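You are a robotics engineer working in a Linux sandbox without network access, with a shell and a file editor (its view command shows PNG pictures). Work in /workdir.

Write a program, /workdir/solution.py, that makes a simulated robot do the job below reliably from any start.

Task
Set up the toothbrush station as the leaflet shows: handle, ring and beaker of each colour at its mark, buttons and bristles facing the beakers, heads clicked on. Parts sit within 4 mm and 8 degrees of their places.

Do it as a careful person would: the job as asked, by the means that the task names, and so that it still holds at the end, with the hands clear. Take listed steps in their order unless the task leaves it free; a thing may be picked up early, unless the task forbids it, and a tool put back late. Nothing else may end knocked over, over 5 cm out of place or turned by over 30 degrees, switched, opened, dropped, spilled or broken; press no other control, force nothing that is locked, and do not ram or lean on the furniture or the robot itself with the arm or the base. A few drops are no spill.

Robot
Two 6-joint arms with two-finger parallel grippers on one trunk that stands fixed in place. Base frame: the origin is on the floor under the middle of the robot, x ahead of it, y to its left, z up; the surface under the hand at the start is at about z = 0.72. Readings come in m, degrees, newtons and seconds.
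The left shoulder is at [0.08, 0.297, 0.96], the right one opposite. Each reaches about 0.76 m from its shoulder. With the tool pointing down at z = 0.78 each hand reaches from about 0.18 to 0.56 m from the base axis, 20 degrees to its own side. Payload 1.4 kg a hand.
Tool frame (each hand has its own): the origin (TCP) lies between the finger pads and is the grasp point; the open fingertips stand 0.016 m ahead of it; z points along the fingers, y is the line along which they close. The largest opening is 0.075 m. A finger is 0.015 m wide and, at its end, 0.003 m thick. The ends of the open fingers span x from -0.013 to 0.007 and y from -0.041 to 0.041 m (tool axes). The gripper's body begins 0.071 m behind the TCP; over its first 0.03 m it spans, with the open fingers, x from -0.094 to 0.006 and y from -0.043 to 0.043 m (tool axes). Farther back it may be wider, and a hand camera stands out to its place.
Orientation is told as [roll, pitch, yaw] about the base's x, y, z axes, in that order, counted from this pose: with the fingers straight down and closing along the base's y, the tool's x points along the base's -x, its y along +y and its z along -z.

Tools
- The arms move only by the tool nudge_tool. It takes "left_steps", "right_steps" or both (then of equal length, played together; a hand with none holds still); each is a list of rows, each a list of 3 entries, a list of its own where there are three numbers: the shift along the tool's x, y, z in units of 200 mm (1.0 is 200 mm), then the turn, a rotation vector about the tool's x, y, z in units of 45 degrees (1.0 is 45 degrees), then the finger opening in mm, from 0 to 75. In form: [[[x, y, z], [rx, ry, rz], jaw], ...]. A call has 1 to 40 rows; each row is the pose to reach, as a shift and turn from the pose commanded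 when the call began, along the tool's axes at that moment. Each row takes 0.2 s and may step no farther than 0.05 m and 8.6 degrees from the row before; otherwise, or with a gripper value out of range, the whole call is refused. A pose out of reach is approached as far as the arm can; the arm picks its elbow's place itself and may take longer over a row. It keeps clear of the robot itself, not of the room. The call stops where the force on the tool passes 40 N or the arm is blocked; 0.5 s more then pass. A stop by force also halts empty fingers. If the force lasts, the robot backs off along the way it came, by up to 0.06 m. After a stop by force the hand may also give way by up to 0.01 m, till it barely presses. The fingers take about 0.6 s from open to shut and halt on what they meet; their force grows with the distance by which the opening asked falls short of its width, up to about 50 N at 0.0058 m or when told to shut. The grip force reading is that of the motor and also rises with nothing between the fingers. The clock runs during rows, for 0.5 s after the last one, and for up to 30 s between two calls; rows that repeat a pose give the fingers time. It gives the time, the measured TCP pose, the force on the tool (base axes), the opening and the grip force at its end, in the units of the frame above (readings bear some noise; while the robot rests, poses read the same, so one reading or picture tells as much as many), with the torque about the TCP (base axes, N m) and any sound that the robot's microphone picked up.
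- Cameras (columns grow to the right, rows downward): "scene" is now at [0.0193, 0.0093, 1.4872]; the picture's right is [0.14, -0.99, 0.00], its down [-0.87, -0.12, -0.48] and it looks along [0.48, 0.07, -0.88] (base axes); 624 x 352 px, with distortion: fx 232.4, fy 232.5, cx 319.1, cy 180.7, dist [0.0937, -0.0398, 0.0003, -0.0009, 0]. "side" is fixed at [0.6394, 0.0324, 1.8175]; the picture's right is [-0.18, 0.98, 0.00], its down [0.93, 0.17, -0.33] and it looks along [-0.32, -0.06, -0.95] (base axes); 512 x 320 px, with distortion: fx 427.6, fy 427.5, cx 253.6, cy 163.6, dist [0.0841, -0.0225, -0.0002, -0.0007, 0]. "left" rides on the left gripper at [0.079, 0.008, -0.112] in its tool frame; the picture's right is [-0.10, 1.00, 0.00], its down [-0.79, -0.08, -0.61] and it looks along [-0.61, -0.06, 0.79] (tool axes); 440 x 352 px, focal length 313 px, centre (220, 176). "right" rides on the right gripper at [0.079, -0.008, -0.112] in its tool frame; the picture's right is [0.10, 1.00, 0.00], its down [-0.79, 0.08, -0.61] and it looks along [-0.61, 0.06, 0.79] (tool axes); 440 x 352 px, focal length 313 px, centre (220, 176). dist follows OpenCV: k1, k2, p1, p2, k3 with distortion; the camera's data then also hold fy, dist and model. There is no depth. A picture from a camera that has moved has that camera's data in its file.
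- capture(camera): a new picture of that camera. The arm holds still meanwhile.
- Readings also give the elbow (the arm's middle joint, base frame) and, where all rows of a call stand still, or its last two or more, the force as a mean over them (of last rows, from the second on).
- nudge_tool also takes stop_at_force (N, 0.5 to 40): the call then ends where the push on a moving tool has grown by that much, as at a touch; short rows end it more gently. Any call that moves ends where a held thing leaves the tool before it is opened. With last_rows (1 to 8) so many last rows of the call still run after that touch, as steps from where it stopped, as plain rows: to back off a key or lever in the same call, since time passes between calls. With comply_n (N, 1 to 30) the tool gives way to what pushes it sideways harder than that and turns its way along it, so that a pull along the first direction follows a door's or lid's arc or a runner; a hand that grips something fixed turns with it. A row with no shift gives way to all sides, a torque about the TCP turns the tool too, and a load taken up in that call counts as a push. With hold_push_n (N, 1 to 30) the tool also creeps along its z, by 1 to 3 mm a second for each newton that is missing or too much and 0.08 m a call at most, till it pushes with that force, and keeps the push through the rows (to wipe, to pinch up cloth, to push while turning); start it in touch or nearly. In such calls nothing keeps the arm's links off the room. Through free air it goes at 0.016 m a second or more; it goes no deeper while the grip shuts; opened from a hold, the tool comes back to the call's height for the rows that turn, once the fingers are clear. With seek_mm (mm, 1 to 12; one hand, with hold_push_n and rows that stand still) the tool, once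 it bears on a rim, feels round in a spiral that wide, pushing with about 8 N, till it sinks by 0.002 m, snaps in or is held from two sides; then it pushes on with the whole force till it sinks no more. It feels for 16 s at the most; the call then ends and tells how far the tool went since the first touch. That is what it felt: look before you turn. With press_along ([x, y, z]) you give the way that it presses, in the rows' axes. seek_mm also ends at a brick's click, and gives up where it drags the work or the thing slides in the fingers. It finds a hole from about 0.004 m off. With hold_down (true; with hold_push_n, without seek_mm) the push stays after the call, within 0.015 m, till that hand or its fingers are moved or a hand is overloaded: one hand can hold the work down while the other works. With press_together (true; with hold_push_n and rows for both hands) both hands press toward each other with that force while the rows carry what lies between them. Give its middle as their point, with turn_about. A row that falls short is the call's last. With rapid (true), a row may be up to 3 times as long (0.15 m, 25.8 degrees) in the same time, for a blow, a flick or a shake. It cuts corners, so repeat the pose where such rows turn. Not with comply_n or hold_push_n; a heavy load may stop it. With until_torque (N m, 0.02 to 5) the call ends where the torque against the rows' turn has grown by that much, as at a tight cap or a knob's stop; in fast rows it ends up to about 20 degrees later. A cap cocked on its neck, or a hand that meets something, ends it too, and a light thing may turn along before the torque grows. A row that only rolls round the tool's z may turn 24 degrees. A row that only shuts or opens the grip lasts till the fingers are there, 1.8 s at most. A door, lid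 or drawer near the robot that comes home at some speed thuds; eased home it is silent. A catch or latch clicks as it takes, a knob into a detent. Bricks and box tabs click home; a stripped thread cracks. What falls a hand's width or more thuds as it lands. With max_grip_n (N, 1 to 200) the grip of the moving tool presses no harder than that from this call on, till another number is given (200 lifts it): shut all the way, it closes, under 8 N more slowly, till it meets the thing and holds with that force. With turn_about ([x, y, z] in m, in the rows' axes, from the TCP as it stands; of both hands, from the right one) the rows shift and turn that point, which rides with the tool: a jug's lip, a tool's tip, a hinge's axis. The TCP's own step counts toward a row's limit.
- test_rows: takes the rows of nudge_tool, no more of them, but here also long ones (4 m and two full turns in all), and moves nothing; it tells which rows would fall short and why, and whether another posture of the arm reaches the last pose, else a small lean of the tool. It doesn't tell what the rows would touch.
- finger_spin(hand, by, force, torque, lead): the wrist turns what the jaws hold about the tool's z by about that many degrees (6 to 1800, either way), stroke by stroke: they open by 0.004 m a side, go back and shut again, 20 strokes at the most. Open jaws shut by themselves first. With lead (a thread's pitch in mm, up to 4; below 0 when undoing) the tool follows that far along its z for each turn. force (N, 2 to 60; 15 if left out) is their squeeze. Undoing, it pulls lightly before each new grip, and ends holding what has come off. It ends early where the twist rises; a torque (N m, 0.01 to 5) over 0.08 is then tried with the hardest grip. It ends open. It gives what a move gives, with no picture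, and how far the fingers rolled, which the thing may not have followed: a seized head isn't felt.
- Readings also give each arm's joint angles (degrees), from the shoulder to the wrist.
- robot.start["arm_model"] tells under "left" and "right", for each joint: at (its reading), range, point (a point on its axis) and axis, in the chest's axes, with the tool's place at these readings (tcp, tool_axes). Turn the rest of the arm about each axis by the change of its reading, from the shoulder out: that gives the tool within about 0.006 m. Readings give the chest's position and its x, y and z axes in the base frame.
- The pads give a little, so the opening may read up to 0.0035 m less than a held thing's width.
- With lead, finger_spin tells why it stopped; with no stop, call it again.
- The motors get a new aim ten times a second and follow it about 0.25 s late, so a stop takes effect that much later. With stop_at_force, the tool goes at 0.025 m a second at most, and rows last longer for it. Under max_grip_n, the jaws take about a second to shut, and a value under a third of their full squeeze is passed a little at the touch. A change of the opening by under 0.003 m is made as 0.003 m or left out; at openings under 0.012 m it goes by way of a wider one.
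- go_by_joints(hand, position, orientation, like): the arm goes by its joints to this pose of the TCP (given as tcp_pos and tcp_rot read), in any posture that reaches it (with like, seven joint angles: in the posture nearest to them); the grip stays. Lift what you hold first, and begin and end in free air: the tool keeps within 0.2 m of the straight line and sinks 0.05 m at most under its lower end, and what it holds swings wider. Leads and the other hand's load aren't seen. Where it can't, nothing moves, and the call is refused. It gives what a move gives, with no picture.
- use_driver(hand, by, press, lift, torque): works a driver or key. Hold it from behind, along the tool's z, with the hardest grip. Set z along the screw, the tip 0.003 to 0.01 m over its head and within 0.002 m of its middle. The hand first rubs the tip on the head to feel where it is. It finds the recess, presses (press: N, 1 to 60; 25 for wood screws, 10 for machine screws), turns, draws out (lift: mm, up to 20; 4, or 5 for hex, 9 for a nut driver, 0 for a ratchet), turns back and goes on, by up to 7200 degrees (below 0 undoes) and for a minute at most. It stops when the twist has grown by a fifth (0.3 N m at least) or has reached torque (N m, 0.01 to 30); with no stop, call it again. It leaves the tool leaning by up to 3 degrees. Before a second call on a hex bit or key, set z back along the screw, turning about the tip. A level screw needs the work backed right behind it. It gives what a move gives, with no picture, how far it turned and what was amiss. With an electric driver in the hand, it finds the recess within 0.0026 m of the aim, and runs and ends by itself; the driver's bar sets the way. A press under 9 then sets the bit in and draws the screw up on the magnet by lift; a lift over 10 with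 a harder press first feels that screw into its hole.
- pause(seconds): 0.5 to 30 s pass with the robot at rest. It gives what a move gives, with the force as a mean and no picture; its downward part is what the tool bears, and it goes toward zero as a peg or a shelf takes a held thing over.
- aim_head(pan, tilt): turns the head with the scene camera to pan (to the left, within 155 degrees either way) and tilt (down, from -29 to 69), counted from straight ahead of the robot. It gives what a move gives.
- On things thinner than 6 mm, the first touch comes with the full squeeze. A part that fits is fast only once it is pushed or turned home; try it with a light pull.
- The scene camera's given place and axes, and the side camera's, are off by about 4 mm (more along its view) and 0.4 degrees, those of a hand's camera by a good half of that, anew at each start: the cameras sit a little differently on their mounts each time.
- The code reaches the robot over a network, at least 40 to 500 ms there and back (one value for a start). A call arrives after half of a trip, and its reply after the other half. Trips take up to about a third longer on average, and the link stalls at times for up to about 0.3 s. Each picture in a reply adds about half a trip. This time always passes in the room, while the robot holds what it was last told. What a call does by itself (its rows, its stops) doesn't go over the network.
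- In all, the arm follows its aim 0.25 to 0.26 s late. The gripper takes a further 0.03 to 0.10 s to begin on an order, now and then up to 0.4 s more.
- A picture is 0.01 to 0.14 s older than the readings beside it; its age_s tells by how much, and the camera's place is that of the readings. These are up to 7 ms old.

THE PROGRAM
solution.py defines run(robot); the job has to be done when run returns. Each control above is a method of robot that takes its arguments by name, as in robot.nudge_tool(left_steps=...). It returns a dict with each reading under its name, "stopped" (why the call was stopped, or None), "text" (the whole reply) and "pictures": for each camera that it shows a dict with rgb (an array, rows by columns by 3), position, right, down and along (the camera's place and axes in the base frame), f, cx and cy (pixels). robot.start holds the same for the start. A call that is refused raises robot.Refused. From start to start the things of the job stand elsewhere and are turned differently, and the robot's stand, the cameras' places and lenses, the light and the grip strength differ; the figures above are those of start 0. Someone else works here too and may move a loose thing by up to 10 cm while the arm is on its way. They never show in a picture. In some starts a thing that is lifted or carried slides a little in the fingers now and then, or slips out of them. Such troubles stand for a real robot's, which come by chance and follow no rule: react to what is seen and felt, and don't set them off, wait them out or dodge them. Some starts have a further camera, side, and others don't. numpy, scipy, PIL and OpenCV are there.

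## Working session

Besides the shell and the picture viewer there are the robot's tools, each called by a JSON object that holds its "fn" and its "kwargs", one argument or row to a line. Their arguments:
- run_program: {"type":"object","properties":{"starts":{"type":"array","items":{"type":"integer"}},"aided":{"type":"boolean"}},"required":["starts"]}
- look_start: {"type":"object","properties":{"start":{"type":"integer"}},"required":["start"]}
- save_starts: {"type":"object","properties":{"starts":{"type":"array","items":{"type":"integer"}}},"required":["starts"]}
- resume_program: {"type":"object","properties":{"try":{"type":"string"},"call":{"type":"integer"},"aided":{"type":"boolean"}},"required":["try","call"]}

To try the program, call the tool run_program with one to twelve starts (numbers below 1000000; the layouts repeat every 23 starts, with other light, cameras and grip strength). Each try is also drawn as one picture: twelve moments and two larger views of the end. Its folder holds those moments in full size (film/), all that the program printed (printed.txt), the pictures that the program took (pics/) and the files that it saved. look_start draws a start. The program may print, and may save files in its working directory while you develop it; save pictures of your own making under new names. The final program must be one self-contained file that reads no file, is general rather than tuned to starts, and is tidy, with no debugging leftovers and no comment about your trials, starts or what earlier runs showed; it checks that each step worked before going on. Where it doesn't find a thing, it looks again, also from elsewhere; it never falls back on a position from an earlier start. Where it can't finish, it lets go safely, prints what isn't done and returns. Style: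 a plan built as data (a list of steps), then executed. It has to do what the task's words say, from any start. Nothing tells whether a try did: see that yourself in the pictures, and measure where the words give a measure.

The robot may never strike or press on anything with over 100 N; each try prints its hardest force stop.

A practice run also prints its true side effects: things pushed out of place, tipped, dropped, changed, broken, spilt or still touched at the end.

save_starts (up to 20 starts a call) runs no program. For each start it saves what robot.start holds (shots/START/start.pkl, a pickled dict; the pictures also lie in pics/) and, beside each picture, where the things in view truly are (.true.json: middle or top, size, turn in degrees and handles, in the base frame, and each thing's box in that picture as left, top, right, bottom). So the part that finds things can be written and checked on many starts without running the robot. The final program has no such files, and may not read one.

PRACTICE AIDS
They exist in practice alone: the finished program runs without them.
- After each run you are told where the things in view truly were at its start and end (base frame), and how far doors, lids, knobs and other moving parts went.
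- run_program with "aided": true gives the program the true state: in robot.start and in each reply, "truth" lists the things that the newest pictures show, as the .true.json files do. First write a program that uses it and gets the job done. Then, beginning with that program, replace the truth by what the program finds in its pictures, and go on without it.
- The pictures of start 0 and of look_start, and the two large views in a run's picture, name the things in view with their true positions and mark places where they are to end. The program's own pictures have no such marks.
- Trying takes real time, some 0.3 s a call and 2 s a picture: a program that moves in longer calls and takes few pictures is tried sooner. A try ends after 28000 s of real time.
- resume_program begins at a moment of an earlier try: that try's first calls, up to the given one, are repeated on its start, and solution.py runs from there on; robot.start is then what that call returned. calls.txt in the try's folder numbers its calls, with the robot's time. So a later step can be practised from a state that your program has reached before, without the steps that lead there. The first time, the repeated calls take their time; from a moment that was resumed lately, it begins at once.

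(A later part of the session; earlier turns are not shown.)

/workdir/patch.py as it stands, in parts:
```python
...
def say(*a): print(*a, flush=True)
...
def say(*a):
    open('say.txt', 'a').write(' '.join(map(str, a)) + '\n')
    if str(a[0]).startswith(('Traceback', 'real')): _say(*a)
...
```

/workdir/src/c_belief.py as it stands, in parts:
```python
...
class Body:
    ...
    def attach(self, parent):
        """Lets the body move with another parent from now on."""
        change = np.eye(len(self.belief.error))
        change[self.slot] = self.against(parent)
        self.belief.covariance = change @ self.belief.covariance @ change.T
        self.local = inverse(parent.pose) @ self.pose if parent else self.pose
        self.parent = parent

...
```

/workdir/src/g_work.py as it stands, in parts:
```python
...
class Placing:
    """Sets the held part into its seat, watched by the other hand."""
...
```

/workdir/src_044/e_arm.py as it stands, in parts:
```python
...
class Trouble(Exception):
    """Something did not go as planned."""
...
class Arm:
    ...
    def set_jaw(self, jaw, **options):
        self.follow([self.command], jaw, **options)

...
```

```bash
cd /workdir && cat > exp44.py <<'EOF'


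_enter = Placing.enter
DROP = {'blue handle': 0, 'green handle': 0, 'blue ring': 0, 'pink ring': 1, 'green ring': 0, 'mint dispenser': 0, 'sand timer': 0, 'pink beaker': 0}
def enter(self, rim):
    _enter(self, rim)
    part, arm = self.part, self.arm
    if part.name in DROP and rim == self.kind.rims[min(DROP[part.name], len(self.kind.rims) - 1)]:
        del DROP[part.name]
        arm.held = None
        arm.set_jaw(min(arm.grasp.width + 8, OPEN))
        say('   induced drop', self.rise)
        part.attach(None)
        part.known = False
        raise Trouble(f'the {part.name} slipped out of the fingers')
Placing.enter = enter
EOF
sh mk.sh exp44.py; grep -n "KINDS = " -A32 src/b_shapes.py | head -70; grep -n "COLOURS\|MARK_X =" src/b_shapes.py | head
```

```text
71:BRUSH_COLOURS = ('blue', 'pink', 'green', 'yellow')
72:MARK_X = dict(zip(BRUSH_COLOURS, (-111., -37., 37., 111.)), mint=-74., sand=0., orange=74.)
88:        if colour not in BRUSH_COLOURS:
```

```bash
cd /workdir && sed -n 60,187p src/b_shapes.py; ls runs | tail -40 | tr '\n' ' '
```

```text
def box(xs, ys, zs):
    return grid(xs, ys, zs)


def bevelled(levels):
    """Corner points of a bar with cut corners, from (height, half width, half depth, cut)."""
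    return np.array([(sx * (a - dx), sy * (b - dy), z) for z, a, b, cut in levels
                     for sx, sy in grid((-1, 1), (-1, 1)) for dx, dy in ((cut, 0), (0, cut))])


BRUSH_COLOURS = ('blue', 'pink', 'green', 'yellow')
MARK_X = dict(zip(BRUSH_COLOURS, (-111., -37., 37., 111.)), mint=-74., sand=0., orange=74.)
POCKET_Y, RECESS_Y, BLOCK_FRONT = 40., -28., 18.
BASE_HALF = np.array([148., 62.])
PLATE_TOP, BLOCK_TOP, SEAT_Z = 16., 34., 10.
SHOULDER_Z, COLLAR_TOP, SHAFT_TOP = 115.5, 124.5, 143.
RING_HEIGHT = 8.
TRAY_HALF, TRAY_FLOOR, LIP_TOP, LIP_WIDTH, RACK_TOP = (131., 146.), 5., 10.3, 2.5, 27.
RACK_Y, RACK_HALF, FREE_ROW = (90., 98.), (116., 105.), -56.


def base_shape():
    xs = (-BASE_HALF[0], BASE_HALF[0])
    solids = [Solid('white', box(xs, (-BASE_HALF[1], BASE_HALF[1]), (2.5, PLATE_TOP))),
              Solid('white', box(xs, (BLOCK_FRONT, BASE_HALF[1]), (PLATE_TOP, BLOCK_TOP)))]
    film = (BLOCK_TOP - .1, BLOCK_TOP + .05)
    for colour, x in MARK_X.items():
        if colour not in BRUSH_COLOURS:
            solids.append(Solid('hole', lathe([(z, 13.5) for z in film], x, POCKET_Y)))
            continue
        recess = Solid('hole', lathe([(PLATE_TOP - .1, 25), (PLATE_TOP + .05, 25)], x, RECESS_Y))
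        solids += [recess,
                   Solid(colour, lathe([(SEAT_Z, 20), (SEAT_Z + .1, 20)], x, RECESS_Y), recess),
                   Solid(colour, box((x - 12, x + 12), (20.3, 27.3), film)),
                   Solid('hole', box((x - 12.35, x + 12.35), (POCKET_Y - 10.3, POCKET_Y + 10.3), film))]
    return Shape(solids)


def tray_shape(hand):
    """The left tray (0) has a rack, a row of pegs and a row of studs; the right one a rack."""
    (x, y), lip = TRAY_HALF, (0, LIP_TOP)
    solids = [Solid('tray', box((LIP_WIDTH - x, x - LIP_WIDTH), (LIP_WIDTH - y, y - LIP_WIDTH),
                                (0, 1))),
              Solid('tray', box((-RACK_HALF[hand], RACK_HALF[hand]),
                                (RACK_Y[hand] - 20, RACK_Y[hand] + 20), (TRAY_FLOOR, RACK_TOP)))]
    for side in (-1, 1):
        solids += [Solid('tray', box((side * x, side * (x - LIP_WIDTH)), (3 - y, y - 3), lip)),
                   Solid('tray', box((3 - x, x - 3), (side * y, side * (y - LIP_WIDTH)), lip))]
    for across in (-93, -31, 31, 93) if hand == 0 else ():
        solids += [Solid(None, lathe([(TRAY_FLOOR, r), (TRAY_FLOOR + h, r)], across, along)[::4])
                   for along, r, h in ((-90, 4, 4), (-5, 1.6, 14))]
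    return Shape(solids, grain=2.)


def handle_shape(colour):
    button = lathe([(9.5, 5.5), (10.7, 5.5)])[:, [0, 2, 1]] * [1, -1, 1] + [0, 0, 83.6]
    return Shape([Solid(colour, bevelled([(0, 10.8, 8.6, 4.4), (1.5, 11.9, 9.7, 5),
                                          (SHOULDER_Z - 2, 11.9, 9.7, 5), (SHOULDER_Z, 10.5, 8.3, 4.5)])),
                  Solid('white', button),
                  Solid('white', lathe([(SHOULDER_Z, 5.4), (COLLAR_TOP, 5.4)])),
                  Solid(None, lathe([(COLLAR_TOP, 2.2), (SHAFT_TOP, 2.2)]))])


def ring_shape(colour):
    return Shape([Solid(colour, lathe([(0, 8.9), (.6, 9.5), (7.4, 9.5), (RING_HEIGHT, 8.9)]))])


def head_shape(_):
    neck, brush = 35.5, 47.5
    return Shape([Solid('white', lathe([(0, 6.85), (.6, 7.25), (6, 7.3), (14, 7.05), (24, 5.4), (neck, 3.2)])),
                  Solid('white', lathe([(neck, 3.2), (brush, 2.75)])),
                  Solid('white', np.r_[box((-5, 5), (-2, 2), (brush + 1, 69)), box((-4, 4), (-2, 2), (brush, 70))]),
                  Solid('white', box((-4.4, 4.4), (-11.7, -2), (49.5, 68)))])


def dispenser_shape(colour):
    return Shape([Solid('white', lathe([(0, 13), (32, 13)])),
                  Solid(colour, lathe([(32, 12.7), (83.5, 12.7)])),
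                  Solid('white', lathe([(83.5, 13), (87.8, 13), (89.8, 10.9)])),
                  Solid('white', lathe([(89.8, 10.9), (106, 10.9), (108, 8.9)]))])


def timer_shape(_):
    return Shape([Solid('cork', lathe([(0, 13), (5.7, 13)])),
                  Solid('sand', lathe([(7.7, 6.8), (14, 8.45), (26, 7.9), (33.5, 2)])),
                  Solid('cork', lathe([(76.3, 13), (81, 13), (82, 12)]))])


def beaker_shape(colour):
    return Shape([Solid(colour, lathe([(0, 22.6), (1, 23.6), (77, 27.3), (78, 26.3)]))])


FINGERTIP = np.array([6.2, 0., 14.4])


def finger_shape(side):
    """A finger in the tool's axes, with its pad at y = 0."""
    tip = [(6.2, 0, 14.4), (6.3, 3.2, 14.4), (-5, 0, 14.6), (-5.25, 1.9, 14.6)]
    kink = [(6.6, .2, -7.5), (4.9, 7.6, -7.5), (-23.8, .3, -7.5), (-25.9, 4.5, -7.5)]
    knee = [(6.8, 3.9, -45), (5.4, 22.4, -45), (-55.9, 2.45, -45), (-56.2, 23.2, -45)]
    root = [(6.6, 24, -53), *box((-72, 9), (4, 24), (-66,))]
    return Shape([Solid(colour, np.array(points) * [1, side, 1]) for colour, points in
                  (('dark', tip + kink), ('dark', kink + knee), (None, knee + root))])


def camera_mount(side):
    along, right = unit(np.array([-.6088, -.060 * side, .791])), np.array([-.098 * side, .9952, 0])
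    down = unit(np.cross(along, right))
    return frame((79.5, 7.8 * side, -112), np.c_[np.cross(down, along), down, along])


def palm_shape(side):
    """The gripper's body, its motor, the camera and its stalk, in the tool's axes."""
    camera = carry(camera_mount(side), box((-15, 15), (-15, 15), (-28, -.5)))
    stalk = np.r_[box((70, 85), (-12, 12), (-145, -125)), box((-15,), (-12, 12), (-150, -130))]
    return Shape([Solid(None, box((-94, 7), (-48, 48), (-101, -67))),
                  Solid(None, lathe([(-200, 34), (-101, 34)], -44)),
                  Solid(None, camera), Solid(None, stalk)])


def trunk_shape():
    """The robot's own cross beam, mast and shoulder posts, with the margin that it keeps."""
    return Shape([Solid(None, box((-50, 160), (-440, 440), (780, 864))),
                  *(Solid(None, lathe([(800, 68), (top, 68)], x, y))
                    for x, y, top in ((60, 300, 1045), (60, -300, 1045), (0, 0, 1500)))], grain=50.)


039_start308 039_start317 040_start317 040_start340 040_start363 041_start317 041_start340 041_start363 041_start386 042_start400 042_start403 042_start404 042_start409 042_start414 042_start415 042_start416 042_start420 042_start424 042_start428 042_start429 042_start432 043_start441 043_start447 043_start450 043_start455 043_start457 043_start478 044_start460 044_start463 044_start464 044_start465 044_start467 044_start468 044_start471 044_start475 044_start476 044_start477 044_start481 044_start482 045_start463 
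```

```bash
cd /workdir && sed -n 1,75p src/f_cell.py; for s in 460 463 464 465 467 468 471 475 476 477 481 482 400 403 404 409 414 415 416 420 424 428 429 432; do echo -n "$s:$((s%23)) "; done
```

```text
# ---------------------------------------------------------------------------- the work cell

SEARCH_X, SEARCH_Y = (180, 820), (-620, 620)
MAP_CELL = 5.
STANDING, SLIGHT = spread(sigmas(.7, 25, 6, 2.5)), spread(sigmas(.3, .3, .4, .4))
SLIDES, SWINGS = (0, 12, 24, 36, 48, -12), (0, -14, 14, -28, 28)

Grip = collections.namedtuple('Grip', 'width opening squeeze pad heights tilts room')
Grip.__doc__ = """The point pad (tool x and z) takes the part's axis at one of the heights, with one
of the tilts. The fingers come opened by opening beyond the part's width, and like that much room."""

Kind = collections.namedtuple('Kind', 'shape hand racked rims lean grip')
Kind.__doc__ = """hand is 0 for the left and 1 for the right, and racked the height up to which a rack
hides the part. On the way down to its seat it has to pass the rims, tipped by lean (degrees toward
x and y)."""

KINDS = {
    'handle': Kind(handle_shape, 0, 22, (24,), (-4, -4),
                   Grip(23.6, 20, 45, (-4, 4), (72, 78, 66), (34, 40, 46, 52), 6)),
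    'ring': Kind(ring_shape, 0, 0, (27, 8.5), (0, 0),
                 Grip(18.2, 12, 25, (3, 14.4), (3,), (20, 28, 36, 12, 44, 4, -6, -18), 3)),
    'head': Kind(head_shape, 0, 0, (18,), (0, 0),
                 Grip(13.4, 20, 45, (-2, 7), (16,), (36, 44, 52, 28, 60), 6)),
    'dispenser': Kind(dispenser_shape, 1, 22, (24,), (0, -5),
                      Grip(21.7, 18, 45, (-3, 7), (97,), (56, 62, 68, 74), 6)),
    'timer': Kind(timer_shape, 1, 14, (24,), (0, -5),
                  Grip(25.3, 18, 30, (-3, 8.5), (72,), (62, 68, 56, 74, 80), 6)),
    'beaker': Kind(beaker_shape, 1, 0, (6,), (0, 0),
                   Grip(52.3, 22, 25, (-5, 2), (58, 50), (40, 48, 32, 56, 24), 6)),
}


class Part(Body):
    """A part of the station; it is known once it has been found in a picture."""

    def __init__(self, belief, kind, colour, shape):
        super().__init__(belief, None, np.eye(4), np.zeros(6), shape, f'{colour} {kind}'.strip())
        self.kind, self.colour = kind, colour
        self.known, self.placed = False, False
        self.has_front = kind in ('base', 'tray', 'handle', 'head')

    @property
    def sunk(self):
        """Up to this height a rack may hide the part."""
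        return KINDS[self.kind].racked or -np.inf if self.kind in KINDS and not self.parent else -np.inf


def held_opposite(view, body):
    """If a body is a part in the hand opposite to the camera."""
    return isinstance(body, Part) and isinstance(body.parent, Tool) and body.parent is not view.camera.parent


def may_slide(body):
    """If a body is a held part that is long enough to slide in the fingers without leaving them."""
    return (isinstance(body, Part) and isinstance(body.parent, Tool)
            and body.kind in ('handle', 'dispenser', 'timer', 'beaker'))


class Cell:
    """The robot and what it knows of the table."""

    def __init__(self, robot):
        self.robot, self.belief, self.attempt = robot, Belief(), 0
        self.time = 0
        self.arms = [Arm(self, 'left'), Arm(self, 'right')]
        self.base = Part(self.belief, 'base', '', base_shape())
        colours = dict(dispenser=('mint', 'orange'), timer=('sand',))
        self.parts = [Part(self.belief, name, colour, kind.shape(colour))
                      for name, kind in KINDS.items() for colour in colours.get(name, BRUSH_COLOURS)]
        self.trays = [Part(self.belief, 'tray', arm.name, tray_shape(hand))
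                      for hand, arm in enumerate(self.arms)]
        self.trunk, self.snaps = Fixture(self.belief, None, np.eye(4), trunk_shape(), 'trunk'), 0
        self.view, self.first_view = None, None
        self.map_axes = [np.arange(*span, MAP_CELL) for span in (SEARCH_X, SEARCH_Y)]
        self.room = np.zeros([len(axis) for axis in self.map_axes])
460:0 463:3 464:4 465:5 467:7 468:8 471:11 475:15 476:16 477:17 481:21 482:22 400:9 403:12 404:13 409:18 414:0 415:1 416:2 420:6 424:10 428:14 429:15 432:18 
```

{"fn": "run_program", "kwargs": {
  "starts": [485,489],
  "aided": true
}}

```text
start 485: the program ran to its end; ended at 1998 s after 767 calls; force stops 0; side effects: none; picture: runs/046_start485/film.png
truly, at the start (base frame, m): toothbrush station base middle [0.36, -0.054, 0.737], turned -42.0 degrees; blue brush handle middle [0.47, 0.234, 0.796], turned -90.0 degrees; blue marker ring middle [0.336, 0.33, 0.729], turned -155.0 degrees; pink brush handle middle [0.47, 0.358, 0.796], turned -90.0 degrees; pink marker ring middle [0.277, 0.197, 0.729], turned 61.0 degrees; green brush handle middle [0.47, 0.172, 0.796], turned -90.0 degrees; green marker ring middle [0.311, 0.377, 0.729], turned -143.0 degrees; yellow brush handle middle [0.47, 0.296, 0.796], turned -90.0 degrees; yellow marker ring middle [0.34, 0.268, 0.729], turned -13.0 degrees; blue rinsing beaker middle [0.385, -0.42, 0.764], turned -90.0 degrees; pink rinsing beaker middle [0.29, -0.31, 0.764], turned -90.0 degrees; green rinsing beaker middle [0.385, -0.31, 0.764], turned -90.0 degrees; yellow rinsing beaker middle [0.29, -0.42, 0.764], turned -90.0 degrees; mint toothpaste dispenser middle [0.478, -0.44, 0.779], turned -90.0 degrees; sand timer middle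 [0.478, -0.365, 0.766], turned -90.0 degrees; orange toothpaste dispenser middle [0.478, -0.29, 0.779], turned -90.0 degrees
truly, at the end (base frame, m): toothbrush station base middle [0.377, -0.06, 0.737], turned -91.0 degrees; blue brush handle middle [0.42, 0.05, 0.801], turned -91.0 degrees; blue marker ring middle [0.42, 0.05, 0.85], turned 172.0 degrees; pink brush handle middle [0.418, -0.024, 0.801], turned -91.0 degrees; pink marker ring middle [0.418, -0.024, 0.85], turned 11.0 degrees; green brush handle middle [0.416, -0.098, 0.801], turned -91.0 degrees; green marker ring middle [0.416, -0.098, 0.85], turned 120.0 degrees; yellow brush handle middle [0.415, -0.172, 0.801], turned -91.0 degrees; yellow marker ring middle [0.414, -0.172, 0.85], turned -81.0 degrees; blue rinsing beaker middle [0.352, 0.053, 0.769], turned -81.0 degrees; pink rinsing beaker middle [0.35, -0.024, 0.769], turned -111.0 degrees; green rinsing beaker middle [0.348, -0.097, 0.769], turned -121.0 degrees; yellow rinsing beaker middle [0.348, -0.169, 0.769], turned -101.0 degrees; mint toothpaste dispenser middle [0.419, 0.013, 0.784], turned -99.0 degrees; sand timer middle [0.417, -0.061, 0.771], turned -41.0 degrees; orange toothpaste dispenser middle [0.416, -0.135, 0.784], turned -46.0 degrees
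Not done: set in the mint dispenser (there is no clear grasp of the mint dispenser)
Not done: set in the sand timer (there is no clear grasp of the sand timer)
real 2562s cpu 147s

start 489: the program ran to its end; ended at 1778 s after 761 calls; force stops 0; side effects: none; picture: runs/046_start489/film.png
truly, at the start (base frame, m): toothbrush station base middle [0.483, -0.061, 0.737], turned 75.0 degrees; blue brush handle middle [0.563, 0.237, 0.796], turned -92.0 degrees; blue marker ring middle [0.365, 0.326, 0.729], turned 59.0 degrees; pink brush handle middle [0.567, 0.361, 0.796], turned -92.0 degrees; pink marker ring middle [0.364, 0.196, 0.729], turned -15.0 degrees; green brush handle middle [0.561, 0.175, 0.796], turned -92.0 degrees; green marker ring middle [0.349, 0.393, 0.729], turned -70.0 degrees; yellow brush handle middle [0.565, 0.299, 0.796], turned -92.0 degrees; yellow marker ring middle [0.416, 0.251, 0.729], turned -138.0 degrees; blue rinsing beaker middle [0.474, -0.422, 0.764], turned -90.0 degrees; pink rinsing beaker middle [0.378, -0.313, 0.764], turned -90.0 degrees; green rinsing beaker middle [0.473, -0.312, 0.764], turned -90.0 degrees; yellow rinsing beaker middle [0.379, -0.423, 0.764], turned -90.0 degrees; mint toothpaste dispenser middle [0.567, -0.442, 0.779], turned -90.0 degrees; sand timer middle [0.567, -0.367, 0.766], turned -90.0 degrees; orange toothpaste dispenser middle [0.566, -0.292, 0.779], turned -90.0 degrees
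truly, at the end (base frame, m): toothbrush station base middle [0.408, -0.031, 0.737], turned -91.0 degrees; blue brush handle middle [0.45, 0.079, 0.801], turned -91.0 degrees; blue marker ring middle [0.45, 0.079, 0.85], turned 60.0 degrees; pink brush handle middle [0.449, 0.005, 0.801], turned -91.0 degrees; pink marker ring middle [0.449, 0.005, 0.85], turned -15.0 degrees; green brush handle middle [0.448, -0.069, 0.801], turned -91.0 degrees; green marker ring middle [0.448, -0.069, 0.85], turned -66.0 degrees; yellow brush handle middle [0.447, -0.143, 0.801], turned -91.0 degrees; yellow marker ring middle [0.447, -0.143, 0.85], turned -169.0 degrees; blue rinsing beaker middle [0.382, 0.079, 0.769], turned -110.0 degrees; pink rinsing beaker middle [0.381, 0.007, 0.769], turned -110.0 degrees; green rinsing beaker middle [0.38, -0.069, 0.769], turned -69.0 degrees; yellow rinsing beaker middle [0.38, -0.142, 0.769], turned -50.0 degrees; mint toothpaste dispenser middle [0.449, 0.042, 0.784], turned -111.0 degrees; sand timer middle [0.448, -0.032, 0.771], turned -38.0 degrees; orange toothpaste dispenser middle [0.447, -0.105, 0.784], turned -68.0 degrees
real 2394s cpu 132s
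```

```bash
cd /workdir; grep -E '^!' runs/046*/say.txt | cut -c1-160; grep -A7 'induced drop' runs/046_start485/say.txt | cut -c1-200 | head -90
```

```text
runs/046_start485/say.txt:! set in the blue head the left hand fell short of its goal #337
runs/046_start485/say.txt:! set in the mint dispenser the mint dispenser slipped out of the fingers #525
runs/046_start485/say.txt:! set in the mint dispenser there is no clear grasp of the mint dispenser #532
runs/046_start485/say.txt:! set in the mint dispenser there is no clear grasp of the mint dispenser #534
runs/046_start485/say.txt:! set in the sand timer the sand timer slipped out of the fingers #604
runs/046_start485/say.txt:! set in the sand timer there is no clear grasp of the sand timer #608
runs/046_start485/say.txt:! set in the sand timer there is no clear grasp of the sand timer #610
runs/046_start485/say.txt:! set in the mint dispenser there is no clear grasp of the mint dispenser #612
runs/046_start485/say.txt:! set in the mint dispenser there is no clear grasp of the mint dispenser #614
runs/046_start485/say.txt:! set in the sand timer there is no clear grasp of the sand timer #616
runs/046_start485/say.txt:! set in the sand timer there is no clear grasp of the sand timer #618
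runs/046_start485/say.txt:! set in the blue beaker the base is no longer where it was #632
runs/046_start485/say.txt:! set in the mint dispenser there is no clear grasp of the mint dispenser #760
runs/046_start485/say.txt:! set in the mint dispenser there is no clear grasp of the mint dispenser #762
runs/046_start485/say.txt:! set in the sand timer there is no clear grasp of the sand timer #764
runs/046_start485/say.txt:! set in the sand timer there is no clear grasp of the sand timer #766
runs/046_start489/say.txt:! set in the green ring there is too little room at the green ring #291
   induced drop [-5.  -5.9 18.3]
 #70 v22 R: base n622 1.00 x0 d0.2; blue handle n95 0.86 x0 d0.4
   left [ 0.1  0.1 -0.4] rot [0.2 1.1 1.7]
== set in the pink handle 0 180s
   vantage [-8 340 55 0] [16 340 55 0] [0 340 65 0]
 #72 v23 L: base n236 0.90 x1 d1.0; left tray n155 0.98 x0 d0.4
   grasp 72 34 90.0 0.0
 #74 v24 L: pink handle n145 0.80 x4 d2.1
--
   induced drop [-4.2 -4.1 16.5]
 #128 v42 R: base n452 0.97 x0 d0.2; blue handle MISS n23 0.57 x0/n23 0.57 x0 d0.2; pink handle n27 0.96 x0 d0.2; green handle n87 0.95 x0 d0.4
   left [ 0.   0.  -0.4] rot [-0.5 -0.8  0.9]
== set in the yellow handle 0 331s
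   vantage [-8 340 55 0] [16 340 55 0] [0 340 65 0]
 #130 v43 L: base n206 0.88 x1 d1.0; left tray n166 0.98 x0 d0.3
   grasp 72 46 90.0 0.0
 #132 v44 L: yellow handle n160 0.84 x5 d1.9
--
   induced drop [ 0.5  1.  21.3]
 #193 v62 R: blue handle n61 0.80 x0 d0.1; pink handle n52 0.81 x0 d0.1; finger n22 0.91 x0 d0.2; finger n52 0.94 x2 d0.7
 #194 v63 L: blue handle n70 0.89 x1 d0.6; pink handle n93 0.81 x0 d0.1; green handle n34 1.00 x1 d0.4; blue ring n15 1.00 x0 d0.3
   left [0.2 0.1 0.1] rot [ 0.4 -0.3 -0. ]
== set in the pink ring 0 499s
   vantage [-24 340 55 0] [-8 340 65 0] [16 340 55 0]
 #196 v64 L: base n171 0.89 x1 d1.1; left tray n213 0.99 x0 d0.4
   grasp 3 20 150.03332043010948 -59.999999999999986
--
   induced drop [ 0.5 -0.2  2.1]
 #233 v74 R: base n113 1.00 x0 d0.2; blue handle n40 0.82 x0 d0.1; pink handle n64 0.88 x0 d0.2; green handle n55 0.89 x0 d0.1; finger n22 0.99 x0 d0.4; finger n60 0.93 x3 d0.7
 #234 v75 L: base n227 1.00 x5 d1.7; blue handle n83 0.83 x0 d0.2; pink handle n89 0.87 x0 d0.1; green handle n107 0.94 x1 d0.2; yellow handle n34 0.88 x0 d0.1; pink ring n13 1.00 x0 d0.8
   left [ 0.5 -0.2 -0.5] rot [ 0.3  0.4 -0. ]
== set in the green ring 0 592s
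   vantage [-24 340 55 0] [-8 340 65 0] [16 340 55 0]
 #236 v76 L: base n202 0.90 x0 d0.2; left tray n211 0.99 x1 d0.7
   grasp 3 28 179.91940148006722 -90.0
--
   induced drop [-0.9 -0.5 18.9]
 #274 v85 R: base n204 1.00 x0 d0.1; blue handle MISS n30 0.53 x0/n30 0.60 x0 d0.5; pink handle n38 0.95 x0 d0.1; green handle n62 0.90 x0 d0.1; yellow handle n51 0.76 x0 d0.1; finger n52 0.85 x1 d0.8
 #275 v86 L: blue handle n14 1.00 x1 d0.7; pink handle n59 0.98 x3 d0.9; green handle n73 0.95 x0 d0.2; yellow handle n102 0.85 x0 d0.2; green ring n12 1.00 x0 d0.5
   left [-0.4  0.  -0.3] rot [ 0.2 -0.3  0. ]
== set in the yellow ring 0 693s
   vantage [8 340 55 0] [-24 340 55 0] [-8 380 55 0]
 #277 v87 L: base n203 0.83 x2 d1.8; left tray n140 1.00 x1 d0.5
   grasp 3 44 129.98130921732135 310.0
--
   induced drop [ 3.  -9.1 11.1]
! set in the mint dispenser the mint dispenser slipped out of the fingers #525
== set in the mint dispenser 1 1384s
   vantage [56 380 55 0] [24 380 55 18] [40 340 55 0]
 #528 v156 R: base n448 0.95 x1 d0.8
   vantage [56 380 55 0] [48 340 45 -18] [24 380 55 18]
 #530 v157 R: base n509 0.92 x0 d0.6
    found mint dispenser [426.2  30.4 720.9] -90 err [ 1.2  6.4 -9.1]
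--
   induced drop [ 4.2 -8.9 12.4]
! set in the sand timer the sand timer slipped out of the fingers #604
== set in the sand timer 1 1592s
   vantage [56 380 55 0] [24 380 55 18] [24 340 65 0]
 #606 v186 R: base MISS n410 0.14 x1/n413 0.15 x0 d0.7
    found sand timer [413.4 -54.9 720.7] -90 err [-3.6  6.1 -9.3]
   vantage [24 340 65 0] [24 380 55 18] [8 340 55 0]
 #608 v187 R: base MISS n392 0.21 x1/n395 0.22 x1 d1.4
--
   induced drop [-0.2  1.4  1.5]
 #693 v219 L: base n215 0.81 x1 d0.3; blue handle n20 1.00 x0 d0.1; pink handle n43 0.91 x0 d0.2; green handle n34 0.97 x0 d0.1; blue beaker n49 0.65 x0/n48 0.67 x1 d0.7; pink beaker n52 0.77 x0 d0.4
   left [ 0.2  0.1 -0.3] rot [-0.5  0.8 -0. ]
== set in the green beaker 0 1805s
   vantage [16 340 55 0] [24 340 65 0] [40 340 55 0]
 #695 v220 R: base n329 0.85 x2 d1.6
   grasp 58 40 160.00508061146965 -30.0
 #697 v221 R: base n161 0.81 x1 d0.9; green beaker n133 0.91 x2 d1.5
```

```bash
cd /workdir && awk '/== set in the mint dispenser 0/,/== set in the pink beaker 0/' runs/046_start485/say.txt | cut -c1-190 | grep -v vantage | head -120
```

```text
== set in the mint dispenser 0 1293s
 #496 v144 R: base n218 0.75 x6 d3.5; right tray MISS n151 0.85 x41/n149 0.98 x2 d6.3
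   gone orange dispenser [ 469.2 -294.2  723.9]
   gone sand timer [ 466.9 -369.1  723.4]
   gone blue beaker [ 373.4 -423.5  725.9]
   gone pink beaker [ 278.7 -313.6  726.2]
   gone green beaker [ 372.7 -314.   726.8]
   gone yellow beaker [ 278.8 -423.3  725.6]
    found orange dispenser [ 475.6 -289.7  723.4] -90 err [-2.4  0.3 -1.6]
    found sand timer [ 471.6 -364.9  724.7] -90 err [-6.4  0.1 -0.3]
    found blue beaker [ 378.  -419.8  726.3] -90 err [-7.   0.2  1.3]
    found pink beaker [ 282.4 -309.2  726.9] -90 err [-7.6  0.8  1.9]
    found green beaker [ 378.6 -309.5  725.9] -90 err [-6.4  0.5  0.9]
    found yellow beaker [ 282.8 -418.9  726.6] -90 err [-7.2  1.1  1.6]
   grasp 97 68 99.71167611192902 -10.0
 #498 v145 R: mint dispenser n133 0.91 x5 d3.7
 #501 v146 R: mint dispenser n146 0.61 x3/n167 0.63 x3 d3.2
   miss [ 0.3  0.  -0. ] width 21.5 21.7
   lifted lag 7.1
 #504 v147 R: mint dispenser n135 0.91 x10 d3.9
 #506 v148 L: base n359 0.77 x6 d2.6; blue handle n78 0.99 x1 d0.5; pink handle n60 0.95 x0 d0.1; green handle n51 0.73 x0 d0.2; yellow handle n22 0.86 x0 d0.1; mint dispenser n31 0.87 x7 d4
 #509 v149 R: blue handle n88 0.93 x7 d2.7; pink handle n76 0.97 x1 d0.8; green handle n51 0.98 x1 d0.5; mint dispenser n128 0.91 x1 d1.0
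 #510 v150 L: base n352 0.73 x0 d0.1; blue handle n78 1.00 x0 d0.2; pink handle n61 0.93 x0 d0.1; green handle n25 0.76 x1 d0.1; mint dispenser n118 0.75 x0/n118 0.75 x0/n121 0.75 x7/n121 0.
 #512 v151 L: base n313 0.65 x10/n312 0.66 x6 d3.7; blue handle n71 0.99 x0 d0.3; pink handle n49 0.98 x0 d0.0; green handle n50 0.98 x0 d0.2; mint dispenser n83 0.84 x0 d0.2
 #514 v152 R: blue handle n80 0.96 x1 d0.5; pink handle n63 0.98 x0 d0.2; green handle n41 0.98 x1 d0.3; mint dispenser n129 0.89 x0 d0.2
 #515 v153 L: base n309 0.70 x1/n305 0.70 x1 d0.7; blue handle n71 0.96 x0 d0.2; pink handle n48 0.98 x0 d0.0; green handle n51 0.96 x0 d0.1; mint dispenser n79 0.87 x0 d0.1
 #518 v154 R: blue handle n137 0.76 x1 d0.8; pink handle n126 0.92 x1 d0.5; green handle n44 0.91 x0 d0.2; mint dispenser n129 0.92 x1 d0.3
 #520 v155 L: base n266 0.66 x0/n264 0.66 x0 d0.3; blue handle n71 0.96 x1 d0.3; pink handle n20 0.95 x0 d0.2; green handle n51 0.92 x0 d0.1; mint dispenser n65 0.85 x2 d0.8
   above [ 0.   2.2 28.9] rot [  5.1   0.4 -10.1]
   peck [0. 0.] -> [ 1.5 -9.4 10.3] [ 0.7  0.5 -0.8]
   induced drop [ 3.  -9.1 11.1]
! set in the mint dispenser the mint dispenser slipped out of the fingers #525
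== set in the mint dispenser 1 1384s
 #528 v156 R: base n448 0.95 x1 d0.8
 #530 v157 R: base n509 0.92 x0 d0.6
    found mint dispenser [426.2  30.4 720.9] -90 err [ 1.2  6.4 -9.1]
 #532 v158 R: base n514 0.81 x6 d2.7
! set in the mint dispenser there is no clear grasp of the mint dispenser #532
== set in the mint dispenser 2 1401s
 #534 v159 R: base n533 0.93 x2 d1.1
! set in the mint dispenser there is no clear grasp of the mint dispenser #534
== set in the orange dispenser 0 1405s
 #536 v160 R: base n512 0.90 x0 d0.2
   grasp 97 68 419.96163707910364 -330.0
 #538 v161 R: orange dispenser n131 0.95 x2 d2.2
 #541 v162 R: orange dispenser n140 0.94 x1 d1.2
   miss [ 0.2  0.1 -0.9] width 23.0 21.7
   lifted lag 7.0
 #546 v163 R: orange dispenser n129 0.94 x10 d2.8
 #548 v164 L: base n493 0.80 x3 d1.2; pink handle n79 0.89 x1 d0.5; green handle n68 0.99 x2 d0.4; yellow handle n21 1.00 x0 d0.2
 #550 v165 R: pink handle n59 0.97 x3 d1.6; green handle n23 1.00 x1 d0.4; yellow handle n34 0.97 x0 d0.2; orange dispenser n134 0.93 x1 d0.6
 #551 v166 L: base n494 0.77 x0 d0.3; pink handle n78 0.88 x0 d0.2; green handle n68 0.99 x1 d0.1; yellow handle n20 1.00 x0 d0.2; orange dispenser n125 0.69 x6/n125 0.71 x0/n125 0.71 x0/n12
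 #553 v167 L: base n362 0.94 x1 d0.7; blue handle n12 1.00 x0 d0.2; pink handle n54 0.87 x0 d0.2; green handle n47 0.98 x1 d0.4; yellow handle n44 0.91 x1 d0.4; orange dispenser n82 0.80 x1 
 #555 v168 R: pink handle n39 0.87 x2 d1.3; green handle n78 0.74 x1 d0.5; yellow handle n56 0.98 x1 d0.4; orange dispenser n131 0.89 x0 d0.1
 #556 v169 L: base n362 0.94 x0 d0.2; blue handle n13 1.00 x0 d0.0; pink handle n54 0.91 x0 d0.1; green handle n47 1.00 x0 d0.3; yellow handle n23 1.00 x0 d0.1; orange dispenser n46 0.89 x0 
 #559 v170 R: pink handle n51 1.00 x0 d0.3; green handle n132 0.63 x2/n132 0.63 x1 d0.6; yellow handle n129 0.99 x2 d0.5; orange dispenser n128 0.92 x0 d0.2
 #561 v171 L: base n355 0.95 x1 d0.3; pink handle n53 0.87 x0 d0.1; green handle n46 0.98 x0 d0.2; orange dispenser n40 0.82 x1 d0.8
   above [-0.5  1.1 28.9] rot [ 4.5 -1.3 35. ]
   peck [0. 0.] -> [ 2.5 -8.3 12.1] [-0.5  0.1 -0.2]
   push 2 [0.3 1.8 0.3] [ 0.4 -0.2 34.7] [ 0.6 -0.1  2.1]
 #570 v172 L: base n356 0.95 x1 d0.4; pink handle n53 0.91 x0 d0.2; green handle n47 1.00 x0 d0.2; yellow handle n22 0.95 x0 d0.1; orange dispenser MISS n33 0.48 x1/n31 0.71 x2 d1.5
 #571 v173 R: pink handle n103 0.92 x2 d1.2; green handle n121 0.80 x1 d0.5; yellow handle n118 1.00 x1 d0.3; orange dispenser n120 0.92 x9 d3.9
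   left [-0.5  2.9 -0.1] rot [-0.4  0.2 34.6]
== set in the sand timer 0 1500s
 #573 v174 R: base n486 0.90 x2 d1.4; right tray n103 0.89 x10 d1.6
   grasp 72 62 399.98415161696516 -310.0
 #575 v175 R: sand timer n59 0.86 x1 d1.1
 #578 v176 R: sand timer n71 0.77 x2 d1.3
   miss [-0.5  0.2 -0.5] width 25.0 25.3
   lifted lag 4.3
 #582 v177 R: sand timer n95 0.87 x3 d1.2
 #584 v178 L: base n436 0.83 x1 d1.1; blue handle n81 0.95 x0 d0.3; pink handle MISS n78 0.53 x1/n78 0.53 x0 d0.1; green handle n61 0.98 x1 d0.4; yellow handle n29 0.83 x0 d0.0; sand timer n
 #586 v179 R: blue handle n113 0.86 x1 d0.8; pink handle n106 0.96 x0 d0.2; green handle n102 1.00 x1 d0.2; yellow handle n73 0.89 x1 d0.4; sand timer n108 0.91 x0 d0.1
 #587 v180 L: base n432 0.81 x0 d0.3; blue handle n80 0.96 x0 d0.3; pink handle MISS n79 0.53 x1/n78 0.53 x0 d0.2; green handle n61 0.97 x1 d0.3; yellow handle n12 0.92 x0 d0.2; sand timer n
 #589 v181 L: base n375 0.94 x0 d0.7; blue handle n52 0.94 x0 d0.3; pink handle n45 0.71 x0 d0.2; green handle n44 0.95 x1 d0.4; yellow handle n17 0.94 x0 d0.0; sand timer n46 0.87 x1 d0.2
 #591 v182 R: blue handle n58 0.76 x0 d0.2; pink handle n119 0.97 x0 d0.1; green handle n111 1.00 x1 d0.3; yellow handle n40 0.97 x0 d0.1; sand timer n107 0.92 x0 d0.2
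 #592 v183 L: base n373 0.94 x0 d0.1; blue handle n53 0.89 x0 d0.2; pink handle n45 0.71 x0 d0.2; green handle n26 0.62 x0/n26 0.58 x0 d0.2; sand timer n42 0.83 x0 d0.2
 #597 v184 R: blue handle n67 0.82 x0 d0.1; pink handle n149 0.98 x0 d0.2; green handle n148 0.88 x2 d0.5; yellow handle n20 0.90 x0 d0.1; sand timer n106 0.92 x0 d0.1
 #599 v185 L: 
   above [ 1.1  2.4 28.5] rot [ 4.5 -2.3 50.8]
   peck [0. 0.] -> [ 0.2 -4.8 16.2] [ 0.1 -0.1  1. ]
   induced drop [ 4.2 -8.9 12.4]
! set in the sand timer the sand timer slipped out of the fingers #604
== set in the sand timer 1 1592s
 #606 v186 R: base MISS n410 0.14 x1/n413 0.15 x0 d0.7
    found sand timer [413.4 -54.9 720.7] -90 err [-3.6  6.1 -9.3]
 #608 v187 R: base MISS n392 0.21 x1/n395 0.22 x1 d1.4
! set in the sand timer there is no clear grasp of the sand timer #608
== set in the sand timer 2 1602s
 #610 v188 R: base MISS n448 0.19 x3/n456 0.19 x2 d2.0
! set in the sand timer there is no clear grasp of the sand timer #610
== set in the mint dispenser 3 1605s
 #612 v189 R: base MISS n467 0.20 x1/n491 0.26 x5 d1.9
   gone mint dispenser [425.9  30.  720.9]
    found mint dispenser [420.7  19.9 721.1] -90 err [ 1.7  6.9 -8.9]
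! set in the mint dispenser there is no clear grasp of the mint dispenser #612
== set in the mint dispenser 4 1609s
 #614 v190 R: base MISS n389 0.23 x2/n401 0.30 x6 d1.9
! set in the mint dispenser there is no clear grasp of the mint dispenser #614
== set in the sand timer 3 1614s
 #616 v191 R: base MISS n452 0.22 x2/n483 0.25 x3 d2.2; right tray n100 1.00 x3 d0.8
! set in the sand timer there is no clear grasp of the sand timer #616
== set in the sand timer 4 1618s
 #618 v192 R: base MISS n402 0.24 x2/n410 0.29 x6 d2.2
! set in the sand timer there is no clear grasp of the sand timer #618
== set in the blue beaker 0 1623s
 #620 v193 R: base MISS n433 0.19 x3/n442 0.28 x7 d1.6
   grasp 58 40 109.97531688186136 10.0
 #622 v194 R: blue beaker n119 0.83 x4 d2.2
 #625 v195 R: blue beaker n169 0.68 x1/n171 0.70 x0 d1.0
   miss [ 0.  -0.3 -0.3] width 50.7 52.3
   lifted lag 2.5
 #629 v196 R: blue beaker n149 0.72 x1/n152 0.74 x0/n153 0.70 x6/n129 0.36 x3/n109 0.28 x13/n94 0.32 x16/n152 0.74 x8 d13.1
 #631 v197 L: base MISS n343 0.26 x2/n335 0.33 x8 d2.4; blue handle MISS n36 0.00 x0/n36 0.00 x0 d0.1; pink handle MISS n36 0.00 x0/n35 0.03 x0 d0.4; green handle MISS n44 0.00 x0/n44 0.00 x
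! set in the blue beaker the base is no longer where it was #632
== set in the blue beaker 1 1660s
overview True [376.9 -54.  720. ] -92 err [-0.1  6.   0. ]
 #638 v199 L: base n643 0.89 x2 d9.3; blue handle n78 0.99 x0 d0.2; pink handle n40 0.90 x1 d0.2; green handle n62 0.87 x0 d0.1; yellow handle n42 0.95 x0 d0.1; finger n96 0.99 x1 d0.4; fing
 #640 v200 L: base n696 0.96 x0 d0.3; pink handle n65 0.92 x0 d0.1; green handle n68 0.99 x0 d0.1; finger n96 0.97 x1 d0.4; finger n95 0.98 x0 d0.1
 #643 v201 L: base n275 0.85 x0 d0.2; blue handle n51 0.98 x0 d0.2; pink handle n42 0.69 x0/n42 0.69 x0 d0.3; green handle n36 0.86 x0 d0.1; yellow handle n21 0.86 x0 d0.1
```

```bash
cd /workdir && sed -n 75,319p src/f_cell.py
```

```text
        self.room = np.zeros([len(axis) for axis in self.map_axes])
        self.places, self.wall, self.brink = np.zeros((0, 3)), np.zeros((0, 3)), np.zeros((0, 2))

    def part(self, kind, colour):
        return next(part for part in self.parts if (part.kind, part.colour) == (kind, colour))

    def station(self):
        """The base, with the handles and beakers that show where it is when it is shaded or covered."""
        return [self.base] + [part for part in self.parts if part.kind in ('handle', 'beaker') and part.placed]

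    def waiting(self, arm):
        """The parts that this hand has still to set in."""
        return [part for part in self.parts if self.arms[KINDS[part.kind].hand] is arm and not part.placed]

    def bodies(self):
        grippers = [body for arm in self.arms for body in (arm.palm, *arm.fingers)]
        return [part for part in (self.base, *self.trays, *self.parts) if part.known] + grippers

    def cloud(self, ignore):
        """Points on everything that is known."""
        return np.concatenate([self.wall] + [carry(body.pose, body.shape.cloud)
                                             for body in self.bodies() if body not in ignore])

    def call(self, control, **arguments):
        reply = getattr(self.robot, control)(**arguments)
        for arm in self.arms:
            arm.take(reply)
        self.time = reply['time_s']
        self.snaps += 'snap' in reply['text'] or 'click' in reply['text']
        return reply

    def whim(self, count):
        """Random costs that make a repeated attempt choose other poses than the one before."""
        return np.random.default_rng(self.attempt).normal(size=count) * .6 * (self.attempt > 0)

    # -- looking

    def fit(self, view, body, extra):
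        """Fits a body to a picture; where its place is vague, from where its colours agree best."""
        doubt = body.doubt(view.camera) + extra
        distance = np.linalg.norm(body.pose[:3, 3] - view.camera.pose[:3, 3])
        spacing = 1.5 if held_opposite(view, body) and body.shape.high[0] < 10 else 3.
        if np.sqrt(np.trace(doubt[3:, 3:])) * view.focal / distance <= 2.5:
            return view.track(body, np.zeros(6), doubt, spacing)
        fit = view.track(body, view.search(body, doubt), doubt, spacing)
        plain = view.track(body, np.zeros(6), doubt, spacing) if fit.share < .8 else fit
        return plain if plain.share > fit.share and plain.count >= .8 * fit.count else fit

    def observe(self, view, body, leeway=None):
        """Measures a body in a picture: True if seen, False if missing, None if out of sight.

        leeway is the covariance of a motion that may have happened unnoticed.
        """
        fit = self.fit(view, body, SLIGHT)
        least = 100 if body in (self.base, *self.trays) else 12
        needed = 28 if held_opposite(view, body) and body.shape.high[0] >= 10 else 1.5 * least
        if leeway is not None and (fit.share < .7 or fit.surprise > 16):
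            loose = self.fit(view, body, leeway + SLIGHT)
            gain = loose.share - fit.share
            if (loose.count >= max(needed, .6 * fit.count) and loose.share > .75
                    and loose.surprise < 20 and (gain > .2 or fit.surprise > 16 and gain > -.03)):
                body.loosen(leeway)
                fit = loose
        if fit.count >= least and fit.share < .8 and may_slide(body):
            fit = self.trace_slide(view, body, fit)
        if fit.count < least:
            return None
        if fit.share < .6 or fit.surprise > 40:
            return False
        self.belief.fuse(body.against(view.camera), fit.information, fit.pull)
        return True

    def trace_slide(self, view, part, fit):
        """Moves a held part to where it has slid or swung in the fingers, if it has; gives the fit there."""
        held = best = part.local
        to_beat = max(1.12 * fit.count * fit.share + 8, 22)
        for angle, depth in itertools.product(SWINGS, SLIDES):
            if angle and depth == 0 and fit.share > .6:
                break
            part.local = turn(angle, (0, 1, 0)) @ held @ shift(z=-depth)
            other = self.fit(view, part, self.leeway(part) + SLIGHT)
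            if other.share > .7 and other.surprise < 20 and other.count * other.share > to_beat:
                best, fit, to_beat = part.local @ motion(other.small), other, other.count * other.share
        part.local = best
        if best is held:
            return fit
        say('   slid', part.name, between(held, best) / ([DEG] * 3 + [1] * 3))
        part.loosen(self.leeway(part))
        return view.track(part, np.zeros(6), part.doubt(view.camera) + SLIGHT)

    def is_gone(self, view, part):
        """If a picture shows the place of a part without it."""
        fit = self.fit(view, part, SLIGHT)
        return fit.count >= 12 and (fit.share < .55 or fit.surprise > 40)

    def leeway(self, part):
        """The covariance of what may happen to a part between two looks."""
        if isinstance(part, Fixture):
            return None
        if isinstance(part.parent, Tool):
            return spread(sigmas(0, 0, 0, 4)) + spread(np.array([.3 * DEG, 6 * DEG, .3 * DEG, 2, .1, 2]),
                                                       inverse(part.local))
        if part is self.base and len(self.station()) > 1:
            return spread(sigmas(.1, .5, 1.2, .2))
        if part in (self.base, *self.trays):
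            return spread(sigmas(.1, 4, 8, .2))
        return spread(sigmas(1.5, .3, .3, 1) if part.placed else sigmas(1, 12, 6, 2))

    def look(self, arm, *parts):
        """Takes a picture and measures the base and the parts; tells for each if it was seen."""
        self.view = view = arm.capture()
        if self.base.known and not arm.balanced:
            around = grid(np.arange(-160, 161, 5), np.arange(-75, 76, 5), (PLATE_TOP,))
            arm.white = arm.white * view.whiten(view.project(self.base.pose, around), .25)
            pose = self.base.pose @ motion(view.search(self.base, self.base.doubt(view.camera)))
            arm.white = arm.white * view.balance(self.base, pose)
        seen = {part: self.observe(view, part, self.leeway(part)) if part.known else None
                for part in dict.fromkeys((self.base, *parts))}
        arm.balanced |= bool(seen[self.base])
        return seen

    def detect(self, view, part, earlier=()):
        """Searches a whole picture for a part that stands on the table or on a tray.

        Earlier views help to tell it from look-alikes; they have to be from after it was last moved.
        """
        places = self.places[view.within(view.project(shift(z=part.shape.centre[2]), self.places), 0)]
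        poses, best = frame(places) @ turn(-90), (0, None)
        merit = view.promise(part, poses)
        poses, merit = poses[merit > .1], merit[merit > .1]
        for other in earlier if len(poses) else ():
            merit += .6 * other.promise(part, poses)
        for pose, promise in peaks(poses, merit, 3):
            part.restart(None, pose, STANDING)
            fit = self.fit(view, part, 0)
            pose = pose @ motion(fit.small)
            agreement = view.scores(part, pose, pose[None])[0]
            telling = agreement > .3 or promise > .35 and fit.count * fit.share > 45
            if fit.count >= 12 and fit.share > .6 and telling:
                best = max(best, (fit.share + agreement + promise, pose), key=lambda pair: pair[0])
        if best[0]:
            part.restart(None, upright(best[1]), STANDING)
            self.stand(part)
            part.known = bool(self.observe(view, part))
            view.bodies, view.maps = self.bodies(), {}
        return part.known

    def beside_tray(self, part):
        tray = self.trays[KINDS[part.kind].hand]
        return tray.known and any(abs(inverse(tray.pose) @ part.pose)[:2, 3] - 4 > TRAY_HALF)

    def stand(self, part):
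        """Takes in that a part stands upright, on the table or on its tray."""
        pose, beside = upright(part.pose), self.beside_tray(part)
        pose[2, 3] = TABLE if beside else TABLE + TRAY_FLOOR - (part.kind == 'ring')
        part.assume(None, pose, sigmas(.7, np.inf, np.inf, 1. if beside else 2.5))

    def chart(self, view):
        """Maps the leaflet at the back, the places before it, the free room round them and the near brink."""
        wood = np.float32(likeness(view.rgb, 'wood') > .4)
        view.paint(wood, self.base.pose, Solid(None, box(*np.c_[self.base.shape.low - 8,
                                                                self.base.shape.high + 8])), 1)
        bare = pick_pixels(wood, view.project(np.eye(4), grid(*self.map_axes, (TABLE,))))
        bare = cv2.medianBlur(np.uint8(bare > .5).reshape(self.room.shape), 3)
        xs, ys = self.map_axes
        farthest = (bare * xs[:, None]).max(0)
        self.wall = np.array([(x + 10, y, z) for x, y in zip(farthest[::2], ys[::2])
                              for z in TABLE + np.arange(0, 300, 15) if x > 500]).reshape(-1, 3)
        self.places = grid(xs, ys, (TABLE + 4,))[((xs[:, None] < farthest + 20) | (farthest <= 500)).ravel()]
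        self.brink = np.c_[median_filter(np.where(bare, xs[:, None], xs[-1]).min(0), 25), ys]
        free = bare | (xs[:, None] < np.median(self.brink[:, 0]) + 15)
        self.room = MAP_CELL * (cv2.distanceTransform(free, cv2.DIST_L2, 5)
                                - cv2.distanceTransform(1 - free, cv2.DIST_L2, 5))
        self.first_view = view.frozen()

    def room_at(self, points):
        cells = (points[..., :2] - [SEARCH_X[0], SEARCH_Y[0]]) / MAP_CELL
        return pick_pixels(self.room, cells[..., ::-1], cv2.BORDER_REPLICATE)

    # -- searching

    def overview(self, pan=0., tilt=60.):
        """Finds the base roughly with the head's camera, and charts the table."""
        for arm in self.arms:
            arm.park()
        self.call('aim_head', pan=pan, tilt=tilt)
        picture = self.robot.capture(camera='scene')['pictures']['scene']
        view = View(picture, Fixture(self.belief, None, picture_pose(picture)), WHITE, [])
        places = grid(np.arange(240, 700, 10), np.arange(-300, 300, 10), (TABLE,))
        view.whiten(view.project(np.eye(4), places[(places[:, 0] > 330) & (places[:, 0] < 600)]), .06)
        poses = (frame(places)[:, None] @ turn(np.arange(0, 360, 8))).reshape(-1, 4, 4)
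        self.base.known = False
        for pose, _ in peaks(poses, view.promise(self.base, poses), 1):
            self.base.restart(None, pose, spread(sigmas(.1, 5, 8, .5)))
            pose = pose @ motion(view.search(self.base, self.base.doubt(None)))
            self.base.restart(None, frame((*pose[:2, 3], TABLE)) @ turn(heading(pose)),
                              spread(sigmas(.1, 3, 7, .5)))
            self.base.known = True
            view.balance(self.base, self.base.pose)
            self.chart(view)
        return view

    def view_from_above(self, arm, point, swing=0., distance=340.):
        """Brings a hand's camera high over a point; swing turns it off the arm's own bearing."""
        outward = np.degrees(np.arctan2(point[1] - SHOULDER[1] * arm.side, point[0] - SHOULDER[0]))
        return arm.visit(arm.vantages(
            np.array([point]), (distance, distance + 40), (45, 55, 65, 75, 85),
            lambda bearing, far, elevation: abs(wrap(bearing - outward - swing)) / 40
            + abs(elevation - 55) / 30 + far / 100, self.bodies()))

    def measure_base(self, arm, swings):
        """Looks at the base and at the hand's own fingers, which calibrates that arm."""
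        seen = False
        for swing in swings:
            if self.view_from_above(arm, self.base.pose[:3, 3], swing * arm.side, 320.):
                look = self.look(arm, *self.station(), *arm.fingers)
                seen |= any(look[body] for body in self.station())
        return seen

    def search(self, arm, parts, spots, earlier=()):
        """Looks at one spot after another till all of the parts are found."""
        for x, y in spots:
            if all(part.known for part in parts):
                break
            if self.view_from_above(arm, np.array([x, y, TABLE + 30])):
                self.look(arm, *parts)
                for part in parts:
                    if not part.known:
                        self.detect(self.view, part, earlier)
                earlier += (self.view.frozen(),)
        return all(part.known for part in parts)

    def measure_tray(self, hand):
        """Places a tray by the parts in its rack, then measures it with all that lies on it."""
        arm, tray = self.arms[hand], self.trays[hand]
        parts = self.waiting(arm)
        racked = [part.pose[:2, 3] for part in parts if part.kind in ('handle', 'dispenser')]
        tray.restart(None, shift(*np.mean(racked, 0), TABLE) @ turn(-90) @ shift(0, -RACK_Y[hand]),
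                     spread(sigmas(.5, 2, 5, 2)))
        tray.known = True
        if self.view_from_above(arm, carry(tray.pose, np.array([[0., -70, 0]]))[0]):
            tray.known = self.look(arm, tray, *parts)[tray] is not False
        for part in parts:
            if part.known and self.beside_tray(part):
                self.stand(part)
```

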